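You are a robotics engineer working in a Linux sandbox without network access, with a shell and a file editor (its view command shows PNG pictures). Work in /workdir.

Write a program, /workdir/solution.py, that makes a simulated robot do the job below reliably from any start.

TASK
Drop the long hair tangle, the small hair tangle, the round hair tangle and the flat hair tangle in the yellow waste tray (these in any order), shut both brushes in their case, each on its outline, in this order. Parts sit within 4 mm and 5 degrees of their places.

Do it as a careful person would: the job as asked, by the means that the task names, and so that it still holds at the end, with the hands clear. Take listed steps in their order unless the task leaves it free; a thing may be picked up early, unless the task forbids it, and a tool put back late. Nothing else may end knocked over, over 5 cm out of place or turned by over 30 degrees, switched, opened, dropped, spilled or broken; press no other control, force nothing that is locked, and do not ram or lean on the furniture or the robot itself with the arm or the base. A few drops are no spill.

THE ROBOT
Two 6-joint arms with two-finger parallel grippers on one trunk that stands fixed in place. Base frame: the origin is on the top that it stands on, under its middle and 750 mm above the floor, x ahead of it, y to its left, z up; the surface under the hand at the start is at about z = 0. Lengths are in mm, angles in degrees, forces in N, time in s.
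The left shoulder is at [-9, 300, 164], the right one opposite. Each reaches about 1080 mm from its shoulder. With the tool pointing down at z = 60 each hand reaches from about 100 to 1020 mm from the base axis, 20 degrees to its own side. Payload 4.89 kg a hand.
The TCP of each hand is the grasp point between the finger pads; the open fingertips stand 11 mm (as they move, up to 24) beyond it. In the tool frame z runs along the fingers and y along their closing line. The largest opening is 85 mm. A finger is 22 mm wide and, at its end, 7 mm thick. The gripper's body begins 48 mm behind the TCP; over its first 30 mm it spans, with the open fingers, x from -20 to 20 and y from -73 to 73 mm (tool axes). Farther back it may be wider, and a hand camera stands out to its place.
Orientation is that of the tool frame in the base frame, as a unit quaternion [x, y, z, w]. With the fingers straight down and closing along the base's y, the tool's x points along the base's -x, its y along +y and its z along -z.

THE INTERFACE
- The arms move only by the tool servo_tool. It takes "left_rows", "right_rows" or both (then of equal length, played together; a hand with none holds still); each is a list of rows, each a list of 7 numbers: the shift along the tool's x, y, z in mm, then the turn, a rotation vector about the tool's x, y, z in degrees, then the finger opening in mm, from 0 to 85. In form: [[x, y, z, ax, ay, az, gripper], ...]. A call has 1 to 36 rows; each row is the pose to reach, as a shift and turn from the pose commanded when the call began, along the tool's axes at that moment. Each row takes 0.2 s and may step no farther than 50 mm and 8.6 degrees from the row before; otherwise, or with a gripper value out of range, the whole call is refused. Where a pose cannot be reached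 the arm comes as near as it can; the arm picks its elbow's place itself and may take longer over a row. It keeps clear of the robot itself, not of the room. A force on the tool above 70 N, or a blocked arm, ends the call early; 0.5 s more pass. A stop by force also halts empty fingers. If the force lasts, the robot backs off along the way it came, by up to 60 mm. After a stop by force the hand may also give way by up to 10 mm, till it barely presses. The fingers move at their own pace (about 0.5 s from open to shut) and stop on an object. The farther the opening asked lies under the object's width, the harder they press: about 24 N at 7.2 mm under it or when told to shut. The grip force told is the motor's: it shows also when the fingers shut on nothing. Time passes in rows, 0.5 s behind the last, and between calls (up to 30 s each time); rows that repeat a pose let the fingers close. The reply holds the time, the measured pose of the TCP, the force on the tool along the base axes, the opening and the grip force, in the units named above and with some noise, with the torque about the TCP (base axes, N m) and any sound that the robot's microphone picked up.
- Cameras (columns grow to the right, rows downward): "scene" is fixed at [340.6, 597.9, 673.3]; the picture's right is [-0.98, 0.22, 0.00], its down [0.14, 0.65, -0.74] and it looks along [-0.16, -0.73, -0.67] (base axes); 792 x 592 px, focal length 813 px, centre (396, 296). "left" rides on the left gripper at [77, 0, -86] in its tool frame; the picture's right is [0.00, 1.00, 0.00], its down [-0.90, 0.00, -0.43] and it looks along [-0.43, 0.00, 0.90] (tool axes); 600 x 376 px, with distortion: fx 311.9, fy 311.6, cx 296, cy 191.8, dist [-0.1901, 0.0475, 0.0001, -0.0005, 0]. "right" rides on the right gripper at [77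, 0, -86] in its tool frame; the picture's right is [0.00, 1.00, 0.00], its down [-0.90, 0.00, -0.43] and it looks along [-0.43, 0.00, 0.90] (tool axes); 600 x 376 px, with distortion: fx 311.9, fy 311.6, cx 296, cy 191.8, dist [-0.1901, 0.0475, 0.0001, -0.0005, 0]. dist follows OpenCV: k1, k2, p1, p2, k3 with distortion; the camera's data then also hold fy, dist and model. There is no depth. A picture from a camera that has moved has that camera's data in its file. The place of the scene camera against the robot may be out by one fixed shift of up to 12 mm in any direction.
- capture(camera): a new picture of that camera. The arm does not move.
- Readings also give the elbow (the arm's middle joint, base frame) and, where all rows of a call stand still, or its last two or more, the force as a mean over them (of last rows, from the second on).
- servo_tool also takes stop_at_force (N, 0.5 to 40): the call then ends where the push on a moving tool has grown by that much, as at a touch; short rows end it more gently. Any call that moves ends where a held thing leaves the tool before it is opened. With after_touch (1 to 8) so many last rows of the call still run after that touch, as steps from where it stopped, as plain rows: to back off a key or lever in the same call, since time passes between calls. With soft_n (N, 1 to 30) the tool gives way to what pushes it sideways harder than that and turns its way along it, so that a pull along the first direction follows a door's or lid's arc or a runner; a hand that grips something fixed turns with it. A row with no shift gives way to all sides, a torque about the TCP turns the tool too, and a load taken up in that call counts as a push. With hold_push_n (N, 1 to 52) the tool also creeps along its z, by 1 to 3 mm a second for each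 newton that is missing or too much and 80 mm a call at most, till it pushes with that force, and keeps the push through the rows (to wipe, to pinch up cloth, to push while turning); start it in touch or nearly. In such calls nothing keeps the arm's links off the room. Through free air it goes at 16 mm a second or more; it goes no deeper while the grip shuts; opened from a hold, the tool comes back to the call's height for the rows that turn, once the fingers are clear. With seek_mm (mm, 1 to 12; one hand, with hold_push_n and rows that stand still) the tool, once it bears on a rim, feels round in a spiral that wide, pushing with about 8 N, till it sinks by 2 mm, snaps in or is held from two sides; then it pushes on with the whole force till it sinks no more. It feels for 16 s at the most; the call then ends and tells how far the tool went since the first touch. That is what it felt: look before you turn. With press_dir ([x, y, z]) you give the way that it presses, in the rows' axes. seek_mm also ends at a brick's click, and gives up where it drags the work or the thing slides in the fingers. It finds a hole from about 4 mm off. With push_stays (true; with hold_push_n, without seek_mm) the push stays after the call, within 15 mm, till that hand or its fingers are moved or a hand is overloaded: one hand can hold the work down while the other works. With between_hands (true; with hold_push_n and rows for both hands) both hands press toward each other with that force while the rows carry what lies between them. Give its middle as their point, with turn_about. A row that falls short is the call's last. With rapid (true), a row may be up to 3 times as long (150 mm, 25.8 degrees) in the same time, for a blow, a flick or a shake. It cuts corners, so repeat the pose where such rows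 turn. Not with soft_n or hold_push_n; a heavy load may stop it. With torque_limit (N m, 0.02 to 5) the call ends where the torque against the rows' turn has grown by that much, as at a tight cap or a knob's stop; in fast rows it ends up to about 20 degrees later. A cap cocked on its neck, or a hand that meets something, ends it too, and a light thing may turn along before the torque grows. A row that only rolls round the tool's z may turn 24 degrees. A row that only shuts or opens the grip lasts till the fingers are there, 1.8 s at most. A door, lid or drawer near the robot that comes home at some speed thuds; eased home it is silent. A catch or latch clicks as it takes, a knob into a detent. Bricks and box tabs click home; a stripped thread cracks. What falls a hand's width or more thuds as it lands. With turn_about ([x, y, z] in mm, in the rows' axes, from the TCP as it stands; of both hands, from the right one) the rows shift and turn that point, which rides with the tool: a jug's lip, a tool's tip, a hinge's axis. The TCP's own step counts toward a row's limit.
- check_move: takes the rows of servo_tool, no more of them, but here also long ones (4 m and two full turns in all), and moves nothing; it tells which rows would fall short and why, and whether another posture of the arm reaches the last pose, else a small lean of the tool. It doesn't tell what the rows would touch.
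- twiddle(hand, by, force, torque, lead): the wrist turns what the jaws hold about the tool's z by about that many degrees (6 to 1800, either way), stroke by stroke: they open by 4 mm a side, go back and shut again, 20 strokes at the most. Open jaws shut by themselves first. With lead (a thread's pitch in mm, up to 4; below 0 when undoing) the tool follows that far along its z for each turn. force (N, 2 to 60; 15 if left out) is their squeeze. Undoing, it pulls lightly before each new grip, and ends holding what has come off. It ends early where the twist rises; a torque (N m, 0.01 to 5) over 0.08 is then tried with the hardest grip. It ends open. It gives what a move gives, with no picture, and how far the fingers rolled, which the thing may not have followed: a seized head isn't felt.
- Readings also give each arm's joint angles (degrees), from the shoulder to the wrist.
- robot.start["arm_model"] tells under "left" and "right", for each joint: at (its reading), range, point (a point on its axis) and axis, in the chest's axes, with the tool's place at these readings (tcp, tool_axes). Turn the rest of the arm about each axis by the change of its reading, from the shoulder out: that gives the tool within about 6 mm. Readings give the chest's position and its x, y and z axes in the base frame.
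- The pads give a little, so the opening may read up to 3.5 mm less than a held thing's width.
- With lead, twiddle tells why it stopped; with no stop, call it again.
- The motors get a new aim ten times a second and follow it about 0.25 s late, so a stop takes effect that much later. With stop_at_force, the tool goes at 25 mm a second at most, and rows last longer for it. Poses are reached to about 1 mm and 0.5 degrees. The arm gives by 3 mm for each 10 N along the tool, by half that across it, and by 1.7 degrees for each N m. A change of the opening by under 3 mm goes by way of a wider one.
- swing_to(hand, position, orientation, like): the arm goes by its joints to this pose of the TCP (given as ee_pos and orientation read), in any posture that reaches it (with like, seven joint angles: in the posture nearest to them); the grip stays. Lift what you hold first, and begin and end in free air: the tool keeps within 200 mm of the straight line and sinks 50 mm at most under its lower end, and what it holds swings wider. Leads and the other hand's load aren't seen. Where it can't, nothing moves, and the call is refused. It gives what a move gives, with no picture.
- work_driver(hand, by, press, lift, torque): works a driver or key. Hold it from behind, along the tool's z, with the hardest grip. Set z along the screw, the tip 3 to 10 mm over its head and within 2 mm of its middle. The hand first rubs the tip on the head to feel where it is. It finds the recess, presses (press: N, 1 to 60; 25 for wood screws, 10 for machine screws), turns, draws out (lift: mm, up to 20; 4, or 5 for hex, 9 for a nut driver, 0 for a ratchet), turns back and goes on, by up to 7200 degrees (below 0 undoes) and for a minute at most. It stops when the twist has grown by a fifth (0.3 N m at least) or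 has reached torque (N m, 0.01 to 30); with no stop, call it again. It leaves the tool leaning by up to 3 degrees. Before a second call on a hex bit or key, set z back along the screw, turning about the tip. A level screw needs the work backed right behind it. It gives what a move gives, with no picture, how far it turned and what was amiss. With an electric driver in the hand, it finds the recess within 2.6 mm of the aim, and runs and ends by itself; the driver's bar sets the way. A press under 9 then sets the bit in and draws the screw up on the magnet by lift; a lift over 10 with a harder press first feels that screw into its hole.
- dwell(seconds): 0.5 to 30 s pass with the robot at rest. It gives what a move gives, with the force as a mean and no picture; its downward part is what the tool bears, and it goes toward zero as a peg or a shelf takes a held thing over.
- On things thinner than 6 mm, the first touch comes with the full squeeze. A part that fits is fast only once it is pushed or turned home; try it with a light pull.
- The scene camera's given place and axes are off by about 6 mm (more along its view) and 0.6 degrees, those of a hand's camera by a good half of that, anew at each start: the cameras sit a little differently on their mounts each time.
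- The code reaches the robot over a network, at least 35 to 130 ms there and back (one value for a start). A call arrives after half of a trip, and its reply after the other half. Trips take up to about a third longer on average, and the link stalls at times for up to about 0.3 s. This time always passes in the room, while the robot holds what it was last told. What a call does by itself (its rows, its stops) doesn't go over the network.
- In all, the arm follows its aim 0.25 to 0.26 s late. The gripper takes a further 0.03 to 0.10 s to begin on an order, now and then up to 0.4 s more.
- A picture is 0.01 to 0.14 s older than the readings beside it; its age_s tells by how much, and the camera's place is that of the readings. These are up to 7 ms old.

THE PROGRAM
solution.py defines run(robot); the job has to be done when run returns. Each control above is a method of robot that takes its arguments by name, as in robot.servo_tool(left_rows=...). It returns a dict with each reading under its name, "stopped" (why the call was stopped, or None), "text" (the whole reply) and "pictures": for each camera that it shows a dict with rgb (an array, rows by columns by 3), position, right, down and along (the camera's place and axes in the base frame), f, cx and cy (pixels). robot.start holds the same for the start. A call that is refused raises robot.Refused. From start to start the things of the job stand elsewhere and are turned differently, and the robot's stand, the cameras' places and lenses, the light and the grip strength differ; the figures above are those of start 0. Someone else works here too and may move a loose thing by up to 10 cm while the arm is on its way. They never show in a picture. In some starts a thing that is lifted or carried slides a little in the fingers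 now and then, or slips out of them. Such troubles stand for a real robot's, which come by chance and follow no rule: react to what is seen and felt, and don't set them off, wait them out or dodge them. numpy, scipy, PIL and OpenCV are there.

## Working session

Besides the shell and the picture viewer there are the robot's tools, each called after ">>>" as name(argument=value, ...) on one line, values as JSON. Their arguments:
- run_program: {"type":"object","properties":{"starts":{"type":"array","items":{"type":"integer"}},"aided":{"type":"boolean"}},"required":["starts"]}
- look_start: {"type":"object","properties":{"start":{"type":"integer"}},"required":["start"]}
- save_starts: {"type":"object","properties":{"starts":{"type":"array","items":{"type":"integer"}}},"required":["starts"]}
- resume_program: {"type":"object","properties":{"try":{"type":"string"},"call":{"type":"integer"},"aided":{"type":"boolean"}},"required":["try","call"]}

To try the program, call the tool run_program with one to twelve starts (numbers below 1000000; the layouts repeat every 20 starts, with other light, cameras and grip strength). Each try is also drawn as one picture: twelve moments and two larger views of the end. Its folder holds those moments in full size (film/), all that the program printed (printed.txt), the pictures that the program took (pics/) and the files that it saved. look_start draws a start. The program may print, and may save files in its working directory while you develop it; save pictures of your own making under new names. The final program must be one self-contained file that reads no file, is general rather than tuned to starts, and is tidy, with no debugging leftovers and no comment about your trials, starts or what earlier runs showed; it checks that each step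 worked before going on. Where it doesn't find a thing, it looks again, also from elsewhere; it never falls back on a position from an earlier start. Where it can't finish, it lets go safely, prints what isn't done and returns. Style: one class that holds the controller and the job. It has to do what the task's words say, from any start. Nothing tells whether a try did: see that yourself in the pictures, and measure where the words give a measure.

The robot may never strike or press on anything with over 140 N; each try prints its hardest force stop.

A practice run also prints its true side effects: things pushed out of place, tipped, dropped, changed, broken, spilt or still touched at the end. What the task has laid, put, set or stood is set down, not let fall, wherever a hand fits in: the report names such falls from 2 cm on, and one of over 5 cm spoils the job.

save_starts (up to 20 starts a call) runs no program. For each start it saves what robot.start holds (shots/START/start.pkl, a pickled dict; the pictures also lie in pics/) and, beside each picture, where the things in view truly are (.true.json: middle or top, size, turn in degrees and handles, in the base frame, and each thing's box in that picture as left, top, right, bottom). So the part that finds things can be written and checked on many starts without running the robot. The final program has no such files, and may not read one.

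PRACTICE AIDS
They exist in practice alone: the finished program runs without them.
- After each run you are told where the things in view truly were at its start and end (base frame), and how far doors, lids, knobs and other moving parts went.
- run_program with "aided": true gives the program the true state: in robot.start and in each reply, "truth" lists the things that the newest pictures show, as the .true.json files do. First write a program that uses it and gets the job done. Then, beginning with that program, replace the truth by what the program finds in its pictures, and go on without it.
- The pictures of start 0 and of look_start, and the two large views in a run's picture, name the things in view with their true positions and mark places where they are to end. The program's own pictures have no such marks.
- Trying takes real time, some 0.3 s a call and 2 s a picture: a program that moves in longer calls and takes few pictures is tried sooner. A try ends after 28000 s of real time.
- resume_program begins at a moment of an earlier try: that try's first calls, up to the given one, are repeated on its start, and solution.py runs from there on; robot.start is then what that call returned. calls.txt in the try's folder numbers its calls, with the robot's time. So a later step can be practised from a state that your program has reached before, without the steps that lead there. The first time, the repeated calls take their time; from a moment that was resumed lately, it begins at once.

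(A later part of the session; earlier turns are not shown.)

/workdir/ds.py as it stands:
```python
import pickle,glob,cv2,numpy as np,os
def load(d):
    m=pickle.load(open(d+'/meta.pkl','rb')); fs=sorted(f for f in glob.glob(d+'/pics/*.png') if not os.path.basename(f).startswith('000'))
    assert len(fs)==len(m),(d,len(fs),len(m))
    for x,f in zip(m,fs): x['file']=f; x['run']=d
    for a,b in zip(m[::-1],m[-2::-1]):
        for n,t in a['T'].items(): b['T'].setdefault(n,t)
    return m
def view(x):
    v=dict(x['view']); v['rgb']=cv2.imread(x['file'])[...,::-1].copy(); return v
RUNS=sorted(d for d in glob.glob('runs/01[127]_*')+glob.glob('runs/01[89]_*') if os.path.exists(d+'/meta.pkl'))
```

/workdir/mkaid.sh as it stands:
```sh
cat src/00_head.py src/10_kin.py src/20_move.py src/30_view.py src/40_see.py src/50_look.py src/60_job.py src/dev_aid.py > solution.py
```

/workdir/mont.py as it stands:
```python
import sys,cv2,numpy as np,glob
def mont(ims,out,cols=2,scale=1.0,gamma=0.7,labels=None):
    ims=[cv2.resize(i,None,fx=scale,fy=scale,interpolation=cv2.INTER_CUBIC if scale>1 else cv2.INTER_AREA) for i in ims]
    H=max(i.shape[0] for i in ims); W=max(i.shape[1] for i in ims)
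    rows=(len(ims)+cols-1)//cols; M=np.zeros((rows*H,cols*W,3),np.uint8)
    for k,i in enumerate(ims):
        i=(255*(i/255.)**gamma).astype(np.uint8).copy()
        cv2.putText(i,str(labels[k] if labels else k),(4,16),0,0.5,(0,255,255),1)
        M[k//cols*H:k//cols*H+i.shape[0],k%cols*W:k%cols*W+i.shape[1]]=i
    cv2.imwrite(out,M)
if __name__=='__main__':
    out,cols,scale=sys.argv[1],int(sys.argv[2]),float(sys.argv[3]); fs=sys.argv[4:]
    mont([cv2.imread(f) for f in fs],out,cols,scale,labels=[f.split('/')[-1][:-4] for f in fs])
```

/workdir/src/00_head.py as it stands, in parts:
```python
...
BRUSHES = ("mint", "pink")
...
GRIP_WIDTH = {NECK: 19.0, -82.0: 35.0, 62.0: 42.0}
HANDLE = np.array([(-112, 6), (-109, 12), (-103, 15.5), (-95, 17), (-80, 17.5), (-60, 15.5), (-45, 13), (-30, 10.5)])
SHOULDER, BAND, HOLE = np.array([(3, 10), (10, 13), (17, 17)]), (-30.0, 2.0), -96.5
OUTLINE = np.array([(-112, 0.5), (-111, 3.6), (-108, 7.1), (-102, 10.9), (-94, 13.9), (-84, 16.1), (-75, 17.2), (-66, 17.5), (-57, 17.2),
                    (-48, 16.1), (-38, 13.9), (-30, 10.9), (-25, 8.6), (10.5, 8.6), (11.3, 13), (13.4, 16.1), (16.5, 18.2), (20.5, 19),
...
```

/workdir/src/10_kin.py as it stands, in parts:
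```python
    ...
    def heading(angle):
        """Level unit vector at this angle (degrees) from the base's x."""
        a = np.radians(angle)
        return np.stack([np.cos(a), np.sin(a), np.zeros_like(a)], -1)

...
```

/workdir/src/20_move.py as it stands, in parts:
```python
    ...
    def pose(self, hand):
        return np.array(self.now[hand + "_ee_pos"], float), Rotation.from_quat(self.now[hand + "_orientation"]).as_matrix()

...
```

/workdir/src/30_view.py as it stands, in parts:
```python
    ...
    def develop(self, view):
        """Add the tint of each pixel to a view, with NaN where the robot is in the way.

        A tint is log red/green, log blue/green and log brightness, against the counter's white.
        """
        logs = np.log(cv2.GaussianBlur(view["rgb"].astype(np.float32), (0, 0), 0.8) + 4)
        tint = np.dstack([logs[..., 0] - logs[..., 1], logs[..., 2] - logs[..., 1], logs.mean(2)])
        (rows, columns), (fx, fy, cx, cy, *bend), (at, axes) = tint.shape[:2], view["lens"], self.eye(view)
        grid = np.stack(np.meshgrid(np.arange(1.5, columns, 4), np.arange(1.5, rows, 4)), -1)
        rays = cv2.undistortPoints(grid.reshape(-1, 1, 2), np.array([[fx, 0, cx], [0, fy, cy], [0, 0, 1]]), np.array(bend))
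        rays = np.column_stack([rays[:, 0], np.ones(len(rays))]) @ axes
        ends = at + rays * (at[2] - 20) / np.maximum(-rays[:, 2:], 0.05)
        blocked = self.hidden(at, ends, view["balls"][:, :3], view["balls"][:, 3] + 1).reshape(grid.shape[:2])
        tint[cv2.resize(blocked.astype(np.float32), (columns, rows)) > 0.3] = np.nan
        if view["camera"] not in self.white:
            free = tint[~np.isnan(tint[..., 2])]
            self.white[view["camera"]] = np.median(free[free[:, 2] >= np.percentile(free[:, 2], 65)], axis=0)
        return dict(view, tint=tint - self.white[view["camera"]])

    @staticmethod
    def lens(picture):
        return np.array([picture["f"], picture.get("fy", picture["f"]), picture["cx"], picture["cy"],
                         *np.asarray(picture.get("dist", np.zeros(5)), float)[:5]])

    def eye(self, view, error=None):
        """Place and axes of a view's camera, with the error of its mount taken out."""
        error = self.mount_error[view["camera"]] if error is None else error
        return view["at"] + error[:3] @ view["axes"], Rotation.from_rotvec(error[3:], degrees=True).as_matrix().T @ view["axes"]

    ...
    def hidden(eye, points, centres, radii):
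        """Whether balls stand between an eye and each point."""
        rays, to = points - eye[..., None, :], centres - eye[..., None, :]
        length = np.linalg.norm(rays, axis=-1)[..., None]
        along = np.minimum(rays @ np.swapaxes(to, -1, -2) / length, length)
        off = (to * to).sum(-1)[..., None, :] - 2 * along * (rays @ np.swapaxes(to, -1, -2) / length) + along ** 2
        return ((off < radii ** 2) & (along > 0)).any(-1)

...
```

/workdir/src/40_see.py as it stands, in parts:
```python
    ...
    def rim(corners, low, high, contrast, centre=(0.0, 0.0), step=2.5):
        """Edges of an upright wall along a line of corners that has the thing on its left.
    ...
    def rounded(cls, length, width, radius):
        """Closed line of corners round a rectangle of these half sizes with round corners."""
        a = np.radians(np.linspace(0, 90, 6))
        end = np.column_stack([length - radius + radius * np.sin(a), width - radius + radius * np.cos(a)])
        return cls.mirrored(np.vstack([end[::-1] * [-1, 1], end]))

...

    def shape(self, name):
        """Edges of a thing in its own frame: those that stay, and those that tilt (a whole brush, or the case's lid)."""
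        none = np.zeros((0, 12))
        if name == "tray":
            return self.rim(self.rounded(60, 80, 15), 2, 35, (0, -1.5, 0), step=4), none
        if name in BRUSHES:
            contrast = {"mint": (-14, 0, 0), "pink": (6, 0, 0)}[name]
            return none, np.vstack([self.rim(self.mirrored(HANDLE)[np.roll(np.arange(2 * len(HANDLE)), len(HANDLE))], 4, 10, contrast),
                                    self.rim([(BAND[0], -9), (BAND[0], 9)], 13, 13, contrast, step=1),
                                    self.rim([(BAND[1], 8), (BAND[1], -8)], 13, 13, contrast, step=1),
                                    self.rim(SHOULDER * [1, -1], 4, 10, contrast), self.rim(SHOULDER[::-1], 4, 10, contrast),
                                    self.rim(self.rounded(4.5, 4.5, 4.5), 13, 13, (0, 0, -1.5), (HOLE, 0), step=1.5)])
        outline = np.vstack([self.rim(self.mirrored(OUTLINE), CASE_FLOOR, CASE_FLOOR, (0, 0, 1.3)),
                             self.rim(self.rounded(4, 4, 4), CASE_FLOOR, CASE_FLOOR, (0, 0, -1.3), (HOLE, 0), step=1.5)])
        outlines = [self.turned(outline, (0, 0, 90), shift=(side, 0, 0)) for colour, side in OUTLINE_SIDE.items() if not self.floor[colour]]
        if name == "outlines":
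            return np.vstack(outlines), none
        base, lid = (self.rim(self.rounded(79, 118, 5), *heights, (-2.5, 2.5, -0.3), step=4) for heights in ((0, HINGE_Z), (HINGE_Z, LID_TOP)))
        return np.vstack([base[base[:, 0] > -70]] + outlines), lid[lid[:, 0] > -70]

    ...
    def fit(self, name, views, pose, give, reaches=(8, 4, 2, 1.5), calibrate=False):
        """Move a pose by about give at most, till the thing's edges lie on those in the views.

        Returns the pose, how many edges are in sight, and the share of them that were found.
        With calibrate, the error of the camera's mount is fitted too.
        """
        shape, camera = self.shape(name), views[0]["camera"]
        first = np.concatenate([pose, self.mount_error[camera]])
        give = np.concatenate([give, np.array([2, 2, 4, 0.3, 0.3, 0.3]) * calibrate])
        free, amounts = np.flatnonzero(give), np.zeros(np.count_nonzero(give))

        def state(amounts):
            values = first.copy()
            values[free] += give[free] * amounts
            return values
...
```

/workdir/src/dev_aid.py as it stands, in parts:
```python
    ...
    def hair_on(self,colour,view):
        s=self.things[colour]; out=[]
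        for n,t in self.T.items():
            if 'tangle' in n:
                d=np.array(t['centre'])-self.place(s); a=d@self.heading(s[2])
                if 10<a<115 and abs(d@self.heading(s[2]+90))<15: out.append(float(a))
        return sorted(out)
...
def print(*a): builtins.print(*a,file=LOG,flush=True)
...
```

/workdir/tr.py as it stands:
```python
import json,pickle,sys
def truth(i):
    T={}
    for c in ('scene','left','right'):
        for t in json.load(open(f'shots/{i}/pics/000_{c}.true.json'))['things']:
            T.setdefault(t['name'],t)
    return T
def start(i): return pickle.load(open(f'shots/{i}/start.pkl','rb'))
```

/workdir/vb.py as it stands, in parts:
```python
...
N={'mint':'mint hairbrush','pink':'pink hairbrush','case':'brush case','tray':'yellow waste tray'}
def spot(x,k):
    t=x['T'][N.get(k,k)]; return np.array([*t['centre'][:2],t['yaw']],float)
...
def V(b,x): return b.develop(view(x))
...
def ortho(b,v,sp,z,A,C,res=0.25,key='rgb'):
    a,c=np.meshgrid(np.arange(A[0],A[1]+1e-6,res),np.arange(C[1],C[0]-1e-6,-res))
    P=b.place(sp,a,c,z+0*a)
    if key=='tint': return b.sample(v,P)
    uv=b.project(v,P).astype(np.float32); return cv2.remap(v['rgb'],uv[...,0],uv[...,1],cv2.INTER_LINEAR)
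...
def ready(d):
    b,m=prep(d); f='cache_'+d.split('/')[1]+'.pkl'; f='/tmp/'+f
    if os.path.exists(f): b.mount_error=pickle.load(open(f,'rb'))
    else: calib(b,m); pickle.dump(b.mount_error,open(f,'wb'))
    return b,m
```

View /workdir/v/a.png

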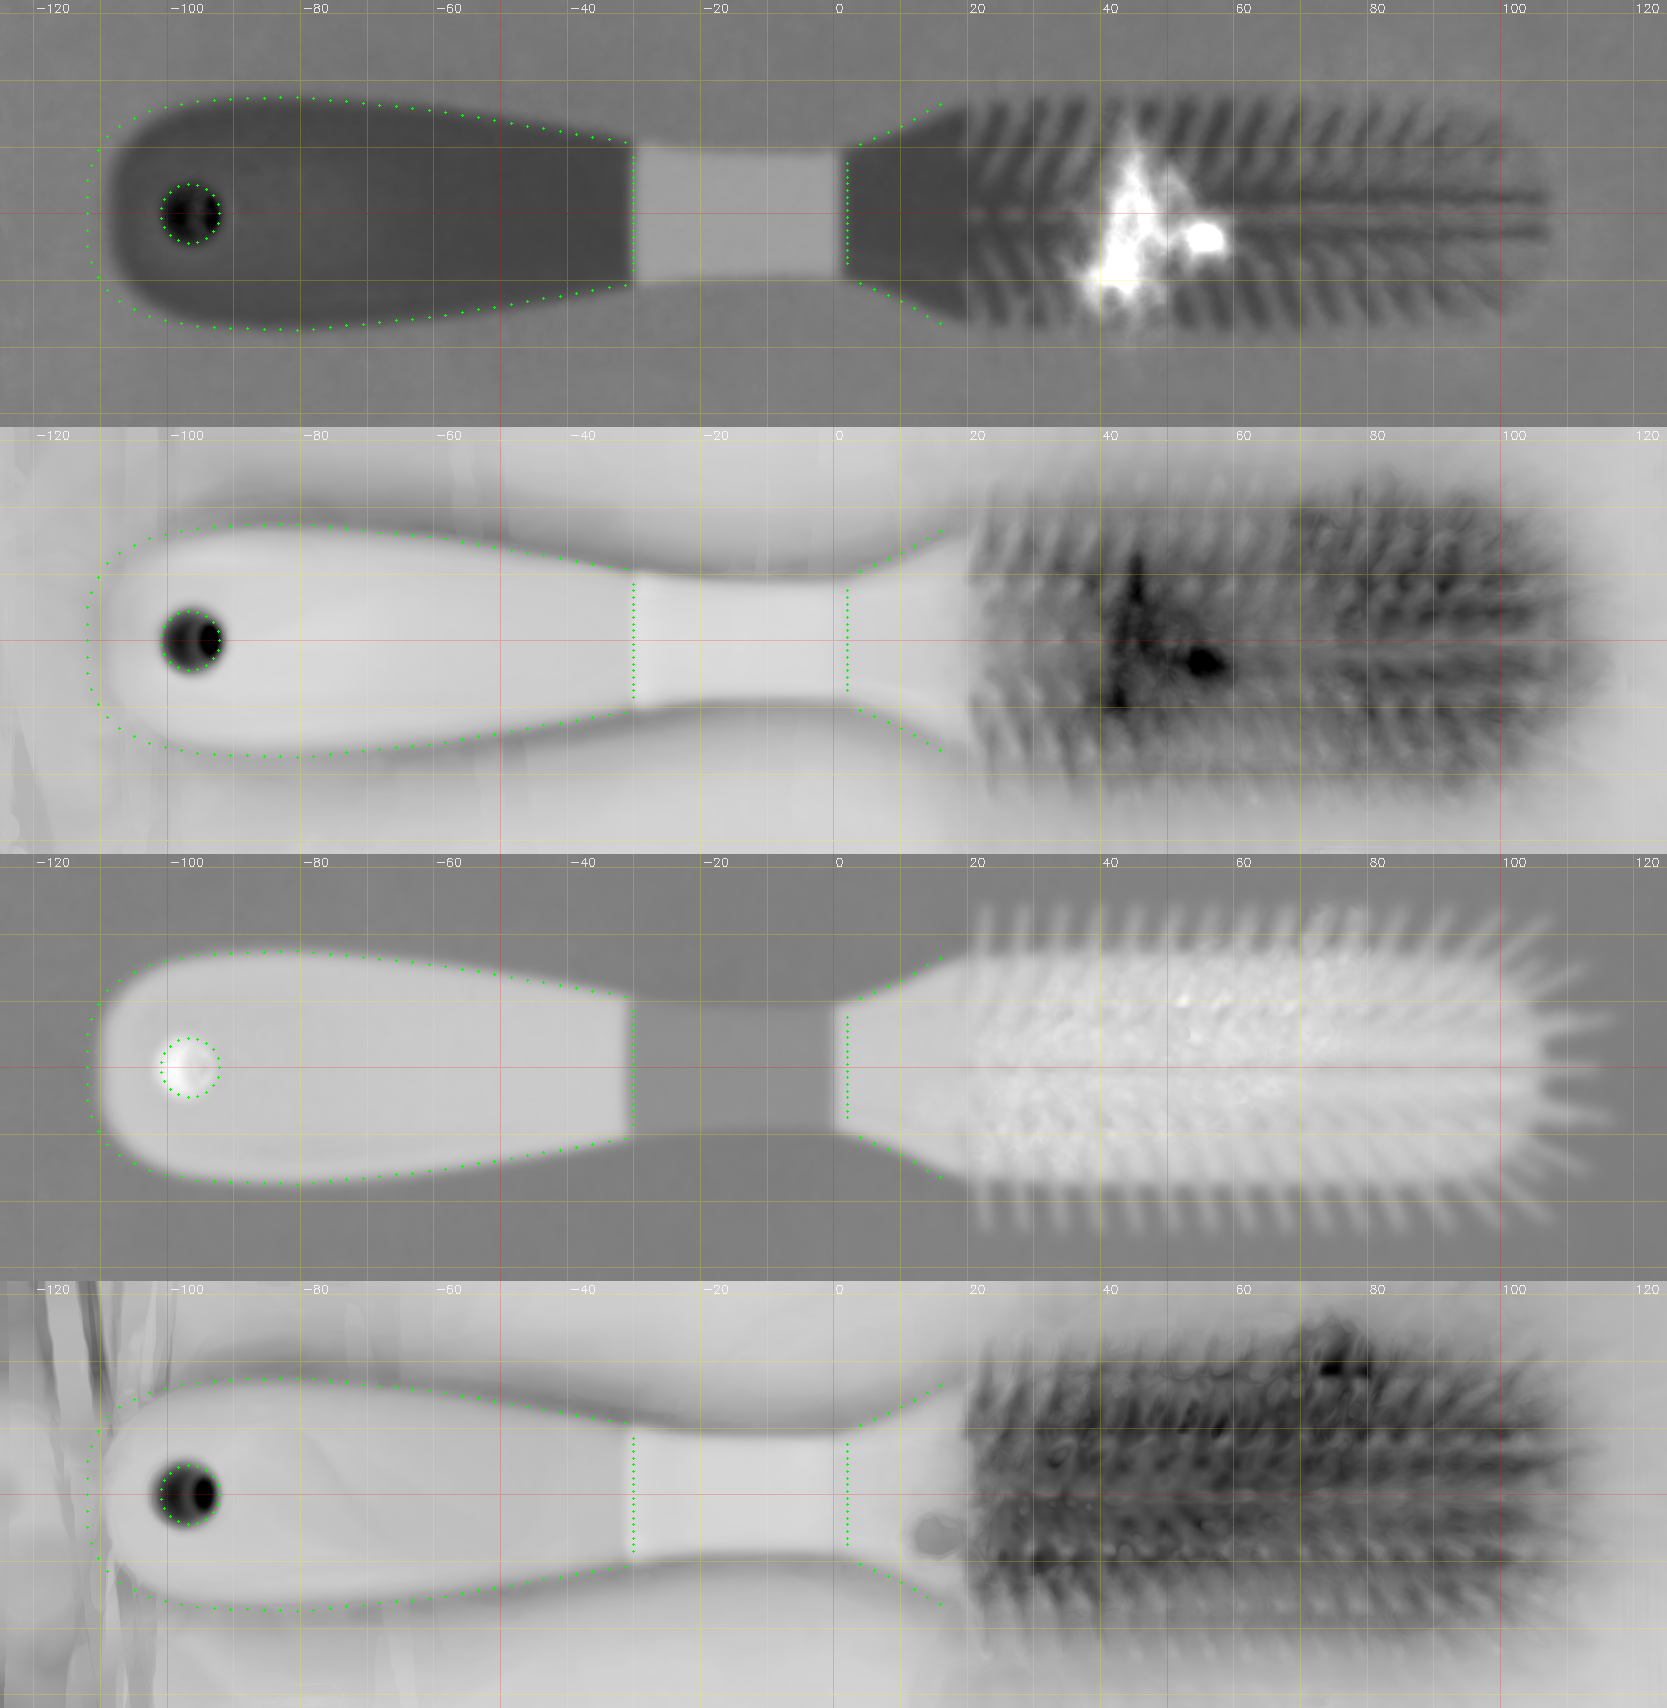

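```bash
cd /workdir && python3 - <<'E'
s=open('/workdir/src/00_head.py').read()
a=s.index('HANDLE = np'); b=s.index('OUTLINE = np')
s=s[:a]+'''HANDLE = np.array([(-111.5, 4), (-110, 8.5), (-106.5, 12.7), (-102, 15.3), (-95, 17), (-82, 17.7), (-70, 16.9), (-55, 14.9), (-30.5, 10.6)])
HEAD = np.array([(0, 9.4), (8, 12), (16, 15.7), (22, 17.3), (90, 17.5)])
BAND, HOLE = (-30.5, 0.0), -96.7
'''+s[b:]
open('/workdir/src/00_head.py','w').write(s)
s=open('src/40_see.py').read()
a=s.index('        if name in BRUSHES:\n            contrast'); b=s.index('        outline = np.vstack')
s=s[:a]+'''        if name in BRUSHES:
            colour = {"mint": (-14, 0, 0), "pink": (6, 0, 0)}[name]
            contrast = {"mint": (2.5, 0, 1), "pink": (-2, 0, 1)}[name] if raised else colour
            sides = np.vstack([HANDLE[::-1], HANDLE * [1, -1]]), HEAD[:3 if raised else 5] * [1, -1], HEAD[:3 if raised else 5][::-1]
            return none, np.vstack([self.rim(side, 5.5, 8.5, contrast) for side in sides]
                                   + [self.rim([(BAND[0], -8), (BAND[0], 8)], 13, 13, colour, step=1),
                                      self.rim([(BAND[1], 7), (BAND[1], -7)], 13, 13, colour, step=1),
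                                      self.rim(self.rounded(4.8, 4.8, 4.8), 13, 13, (0, 0, -1.5), (HOLE, 0), step=1.5)])
'''+s[b:]
s=s.replace('def shape(self, name):','def shape(self, name, raised):').replace('self.shape(name), views','self.shape(name, pose[3] > 2), views')
open('src/40_see.py','w').write(s)
E
sh mkaid.sh
cat > t4.py <<'E'
from vb import *
E={}
rng=np.random.default_rng(0)
for d in RUNS:
    b,m=ready(d); last=None
    for i,x in enumerate(m):
        tag=x['tag']; w=tag.split()
        if w[-1] in S.BRUSHES: last=w[-1]
        if tag in ('hover0',):
            last=[y['tag'].split()[1] for y in m[i:] if y['tag'].startswith('confirm')][0]
        if not (w[-1] in S.BRUSHES or tag in('hover0','hover','gripped','over','landed')): continue
        n=last; v=V(b,x); T=x['T'][N[n]]; z=max(T['centre'][2]-14.4,0); z=0 if z<2 else z
        if N[n] not in x['fresh']: continue
        held=tag in('over','landed')
        if not held and z>2: z=4
        p0=np.array([*spot(x,n),z,0])+rng.normal(0,1,5)*[2,2,1,held,held]
        p,k,q=b.fit(n,[v],p0,[8,8,5,3*held,4*held]); e=p[:3]-spot(x,n)
        flip=x['pose'][v['camera']][1][:,0]@b.heading(p[2])>0
        key=w[0]+' '+v['camera'][0]*(w[0]=='confirm')+(' incase' if z>2 and not held else '')+(' flip' if flip and w[0] in('gripped','over','landed','hover','hover0') else '')
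        E.setdefault(key,[]).append([e[:2]@b.heading(p[2])[:2],e[:2]@b.heading(p[2]+90)[:2],e[2],p[3]-z,p[4],k,q])
for k,e in sorted(E.items()):
    e=np.array(e); print(k.ljust(16),len(e),'mean',e.mean(0),'sd',e.std(0)[:5],'max',abs(e).max(0)[:3],'min',e.min(0)[5:])
E
python3 t4.py 2>&1 | grep -v Warn
```

```text
confirm l        61 mean [ -0.26  -0.5    0.47   0.     0.   123.7    0.75] sd [0.74 1.16 0.77 0.   0.  ] max [2.78 3.36 3.02] min [17.    0.56]
confirm r        44 mean [  0.05   0.05   0.11   0.     0.   195.77   0.77] sd [0.73 0.92 0.48 0.   0.  ] max [1.64 1.63 1.41] min [132.     0.49]
gripped          36 mean [-0.21  0.34 -0.17  0.    0.   99.53  0.85] sd [0.75 1.21 0.58 0.   0.  ] max [1.67 4.59 1.7 ] min [73.    0.55]
gripped  flip    1 mean [  1.27  -0.33   0.29   0.     0.   113.     0.55] sd [0. 0. 0. 0. 0.] max [1.27 0.33 0.29] min [113.     0.55]
hover            16 mean [ 1.88  0.58 -0.26  0.    0.   88.69  0.66] sd [0.92 1.24 1.64 0.   0.  ] max [3.09 3.09 3.92] min [88.    0.53]
hover  flip      44 mean [  1.09   0.16   0.13   0.     0.   140.48   0.77] sd [0.99 0.93 0.33 0.   0.  ] max [3.23 2.37 0.93] min [126.     0.61]
hover0           15 mean [ 1.82  0.27  0.09  0.    0.   89.8   0.71] sd [0.79 0.88 0.75 0.   0.  ] max [2.92 1.78 1.34] min [88.    0.56]
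hover0  flip     39 mean [  0.89  -0.14   0.08   0.     0.   189.67   0.86] sd [0.84 0.88 0.34 0.   0.  ] max [2.78 1.99 0.88] min [143.     0.71]
inspect          137 mean [  0.56   0.12   0.1    0.     0.   199.     0.87] sd [0.82 0.91 0.32 0.   0.  ] max [2.42 2.27 1.38] min [199.     0.65]
inspect  incase  29 mean [ -0.04   0.3   -0.01   0.     0.   139.     0.99] sd [0.85 0.77 0.29 0.   0.  ] max [1.77 1.55 0.69] min [139.     0.98]
landed           35 mean [-0.64  0.32  0.04  1.51  1.16 98.31  0.88] sd [1.05 0.89 0.36 0.84 1.5 ] max [3.71 2.51 1.03] min [89.    0.57]
landed  flip     1 mean [ -3.35   1.31   0.61  -2.9   -1.08 113.     0.58] sd [0. 0. 0. 0. 0.] max [3.35 1.31 0.61] min [113.     0.58]
over             35 mean [-0.28  0.14 -0.05  0.55  0.05 96.94  0.84] sd [1.   1.12 0.58 1.05 0.97] max [1.89 4.49 2.42] min [89.    0.12]
over  flip       1 mean [-2.33  1.69  0.91 -3.95  1.92 54.    0.76] sd [0. 0. 0. 0. 0.] max [2.33 1.69 0.91] min [54.    0.76]
```

```bash
cd /workdir && cat > t5.py <<'E'
from vb import *
rows=[]
for d in RUNS[0:16:2]:
    b,m=ready(d); row=[]
    for n in S.BRUSHES:
        xs=[x for x in m if x['tag']=='inspect '+n and x['T'][N[n]]['centre'][2]<16.5]
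        seen=set()
        for x in xs:
            b.things[n]=spot(x,n); b.T=x['T']; h=b.hair_on(n,None)
            if len(h) in seen: continue
            seen.add(len(h)); v=V(b,x); t=ortho(b,v,spot(x,n),30,(0,125),(-30,30),0.5,'tint')
            a=np.clip(np.nan_to_num(-t[...,1]*600),0,255).astype(np.uint8)
            im=np.vstack([(255*(ortho(b,v,spot(x,n),30,(0,125),(-30,30),0.5)[...,::-1]/200.).clip(0,1)**.7).astype(np.uint8),cv2.cvtColor(a,cv2.COLOR_GRAY2BGR)])
            for q in h: cv2.circle(im,(int(q*2),125),3,(0,0,255),-1)
            row.append(im)
        while len(row)%3: row.append(0*row[0])
    rows.append(np.hstack(row))
cv2.imwrite('v/a.png',np.vstack(rows[:7]))
E
python3 t5.py 2>&1 | grep -v Warn
```

```text
(no output)
```

View /workdir/v/a.png

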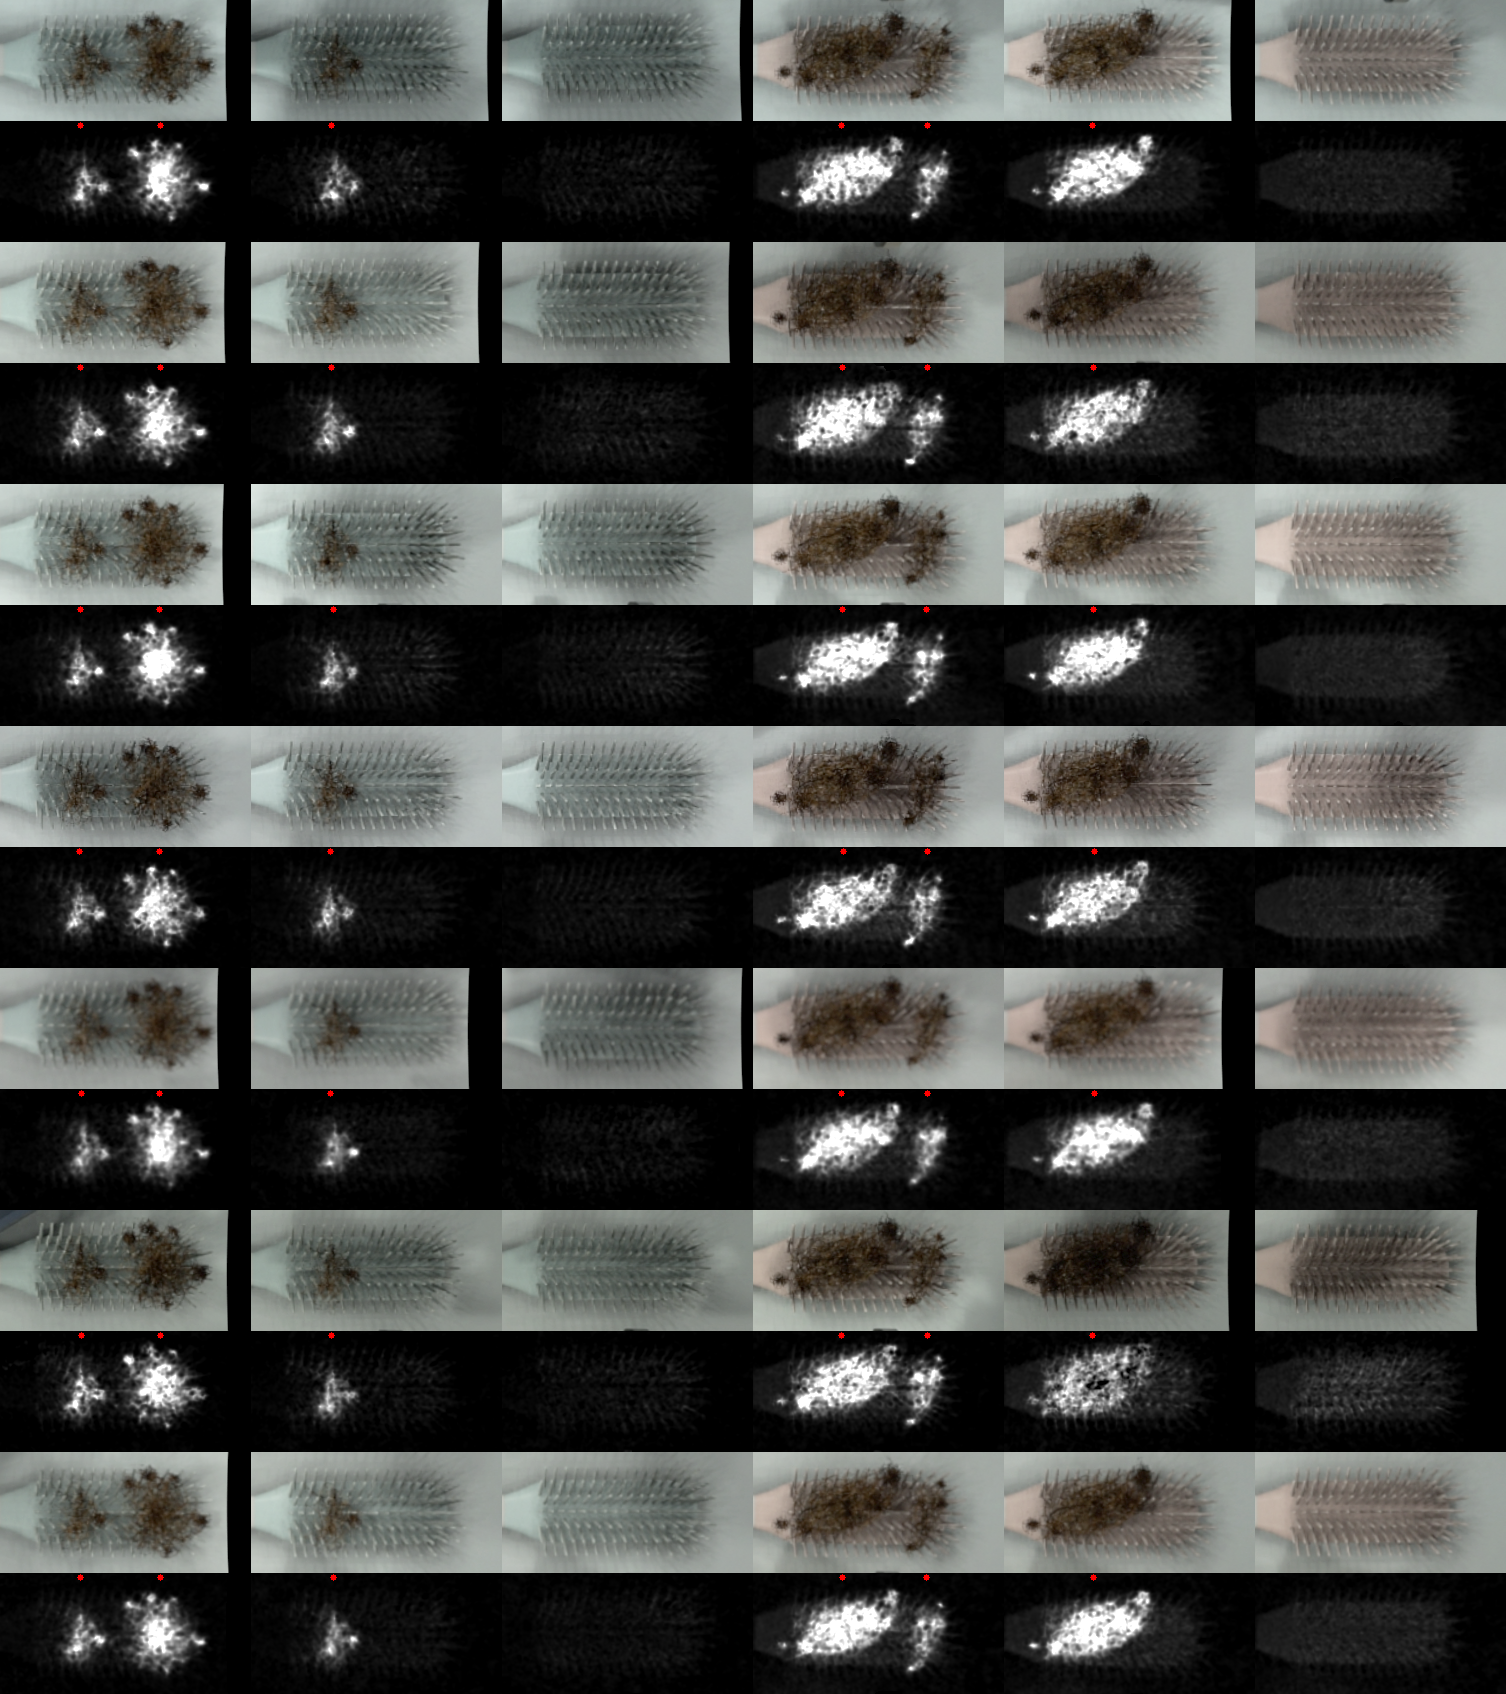

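```bash
cd /workdir && python3 - <<'E'
s=open('src/30_view.py').read()
a=s.index('        logs = np.log(cv2.GaussianBlur'); b=s.index('    @staticmethod\n    def lens(picture)')
s=s[:a]+'''        rgb = cv2.GaussianBlur(view["rgb"].astype(np.float32), (0, 0), 0.8)
        (rows, columns), (fx, fy, cx, cy, *bend), (at, axes) = rgb.shape[:2], view["lens"], self.eye(view)
        grid = np.stack(np.meshgrid(np.arange(1.5, columns, 4), np.arange(1.5, rows, 4)), -1)
        rays = cv2.undistortPoints(grid.reshape(-1, 1, 2), np.array([[fx, 0, cx], [0, fy, cy], [0, 0, 1]]), np.array(bend))
        rays = np.column_stack([rays[:, 0], np.ones(len(rays))]) @ axes
        ends = at + rays * (at[2] - 20) / np.maximum(-rays[:, 2:], 0.05)
        blocked = self.hidden(at, ends, view["balls"][:, :3], view["balls"][:, 3] + 1).reshape(grid.shape[:2])
        blocked = cv2.resize(blocked.astype(np.float32), (columns, rows)) > 0.3
        if view["camera"] not in self.white:
            free = rgb[~blocked]
            self.white[view["camera"]] = np.median(free[free.sum(1) >= np.percentile(free.sum(1), 65)], axis=0)
        logs = np.log(rgb / self.white[view["camera"]] + 0.03)
        tint = np.dstack([logs[..., 0] - logs[..., 1], logs[..., 2] - logs[..., 1], logs.mean(2)])
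        return dict(view, tint=np.where(blocked[..., None], np.nan, tint))

'''+s[b:]
open('src/30_view.py','w').write(s)
E
sh mkaid.sh; cat > t5.py <<'E'
from vb import *
rows=[]
g=lambda a:cv2.cvtColor(np.clip(np.nan_to_num(a),0,255).astype(np.uint8),cv2.COLOR_GRAY2BGR)
for d in RUNS[0:16:2]:
    b,m=ready(d); row=[]
    xs=[x for x in m if x['tag']=='binned']
    for x in xs[1:4:2]:
        v=V(b,x); A,C=(-65,65),(-85,85)
        t=ortho(b,v,spot(x,'tray'),8,A,C,0.7,'tint')
        row+=[(255*(ortho(b,v,spot(x,'tray'),8,A,C,0.7)[...,::-1]/200.).clip(0,1)**.7).astype(np.uint8),g((t[...,0]-0.1)*800),g((t[...,1]+0.9)*400),g(-t[...,2]*130)]
    if row: rows.append(np.hstack(row))
cv2.imwrite('v/a.png',np.vstack([r for r in rows if r.shape==rows[0].shape][:6]))
b,m=ready(RUNS[10]); ims=[]
for x in [x for x in m if x['tag'] in('drawn','confirm tray','gripped','hover')][:12]:
    v=V(b,x); im=v['rgb'][...,::-1].copy(); im[np.isnan(v['tint'][...,0])]+=np.array([0,0,40],np.uint8); ims.append(im)
mont(ims,'v/b.png',3,1.0)
E
python3 t5.py 2>&1 | grep -v Warn
```

```text
(no output)
```

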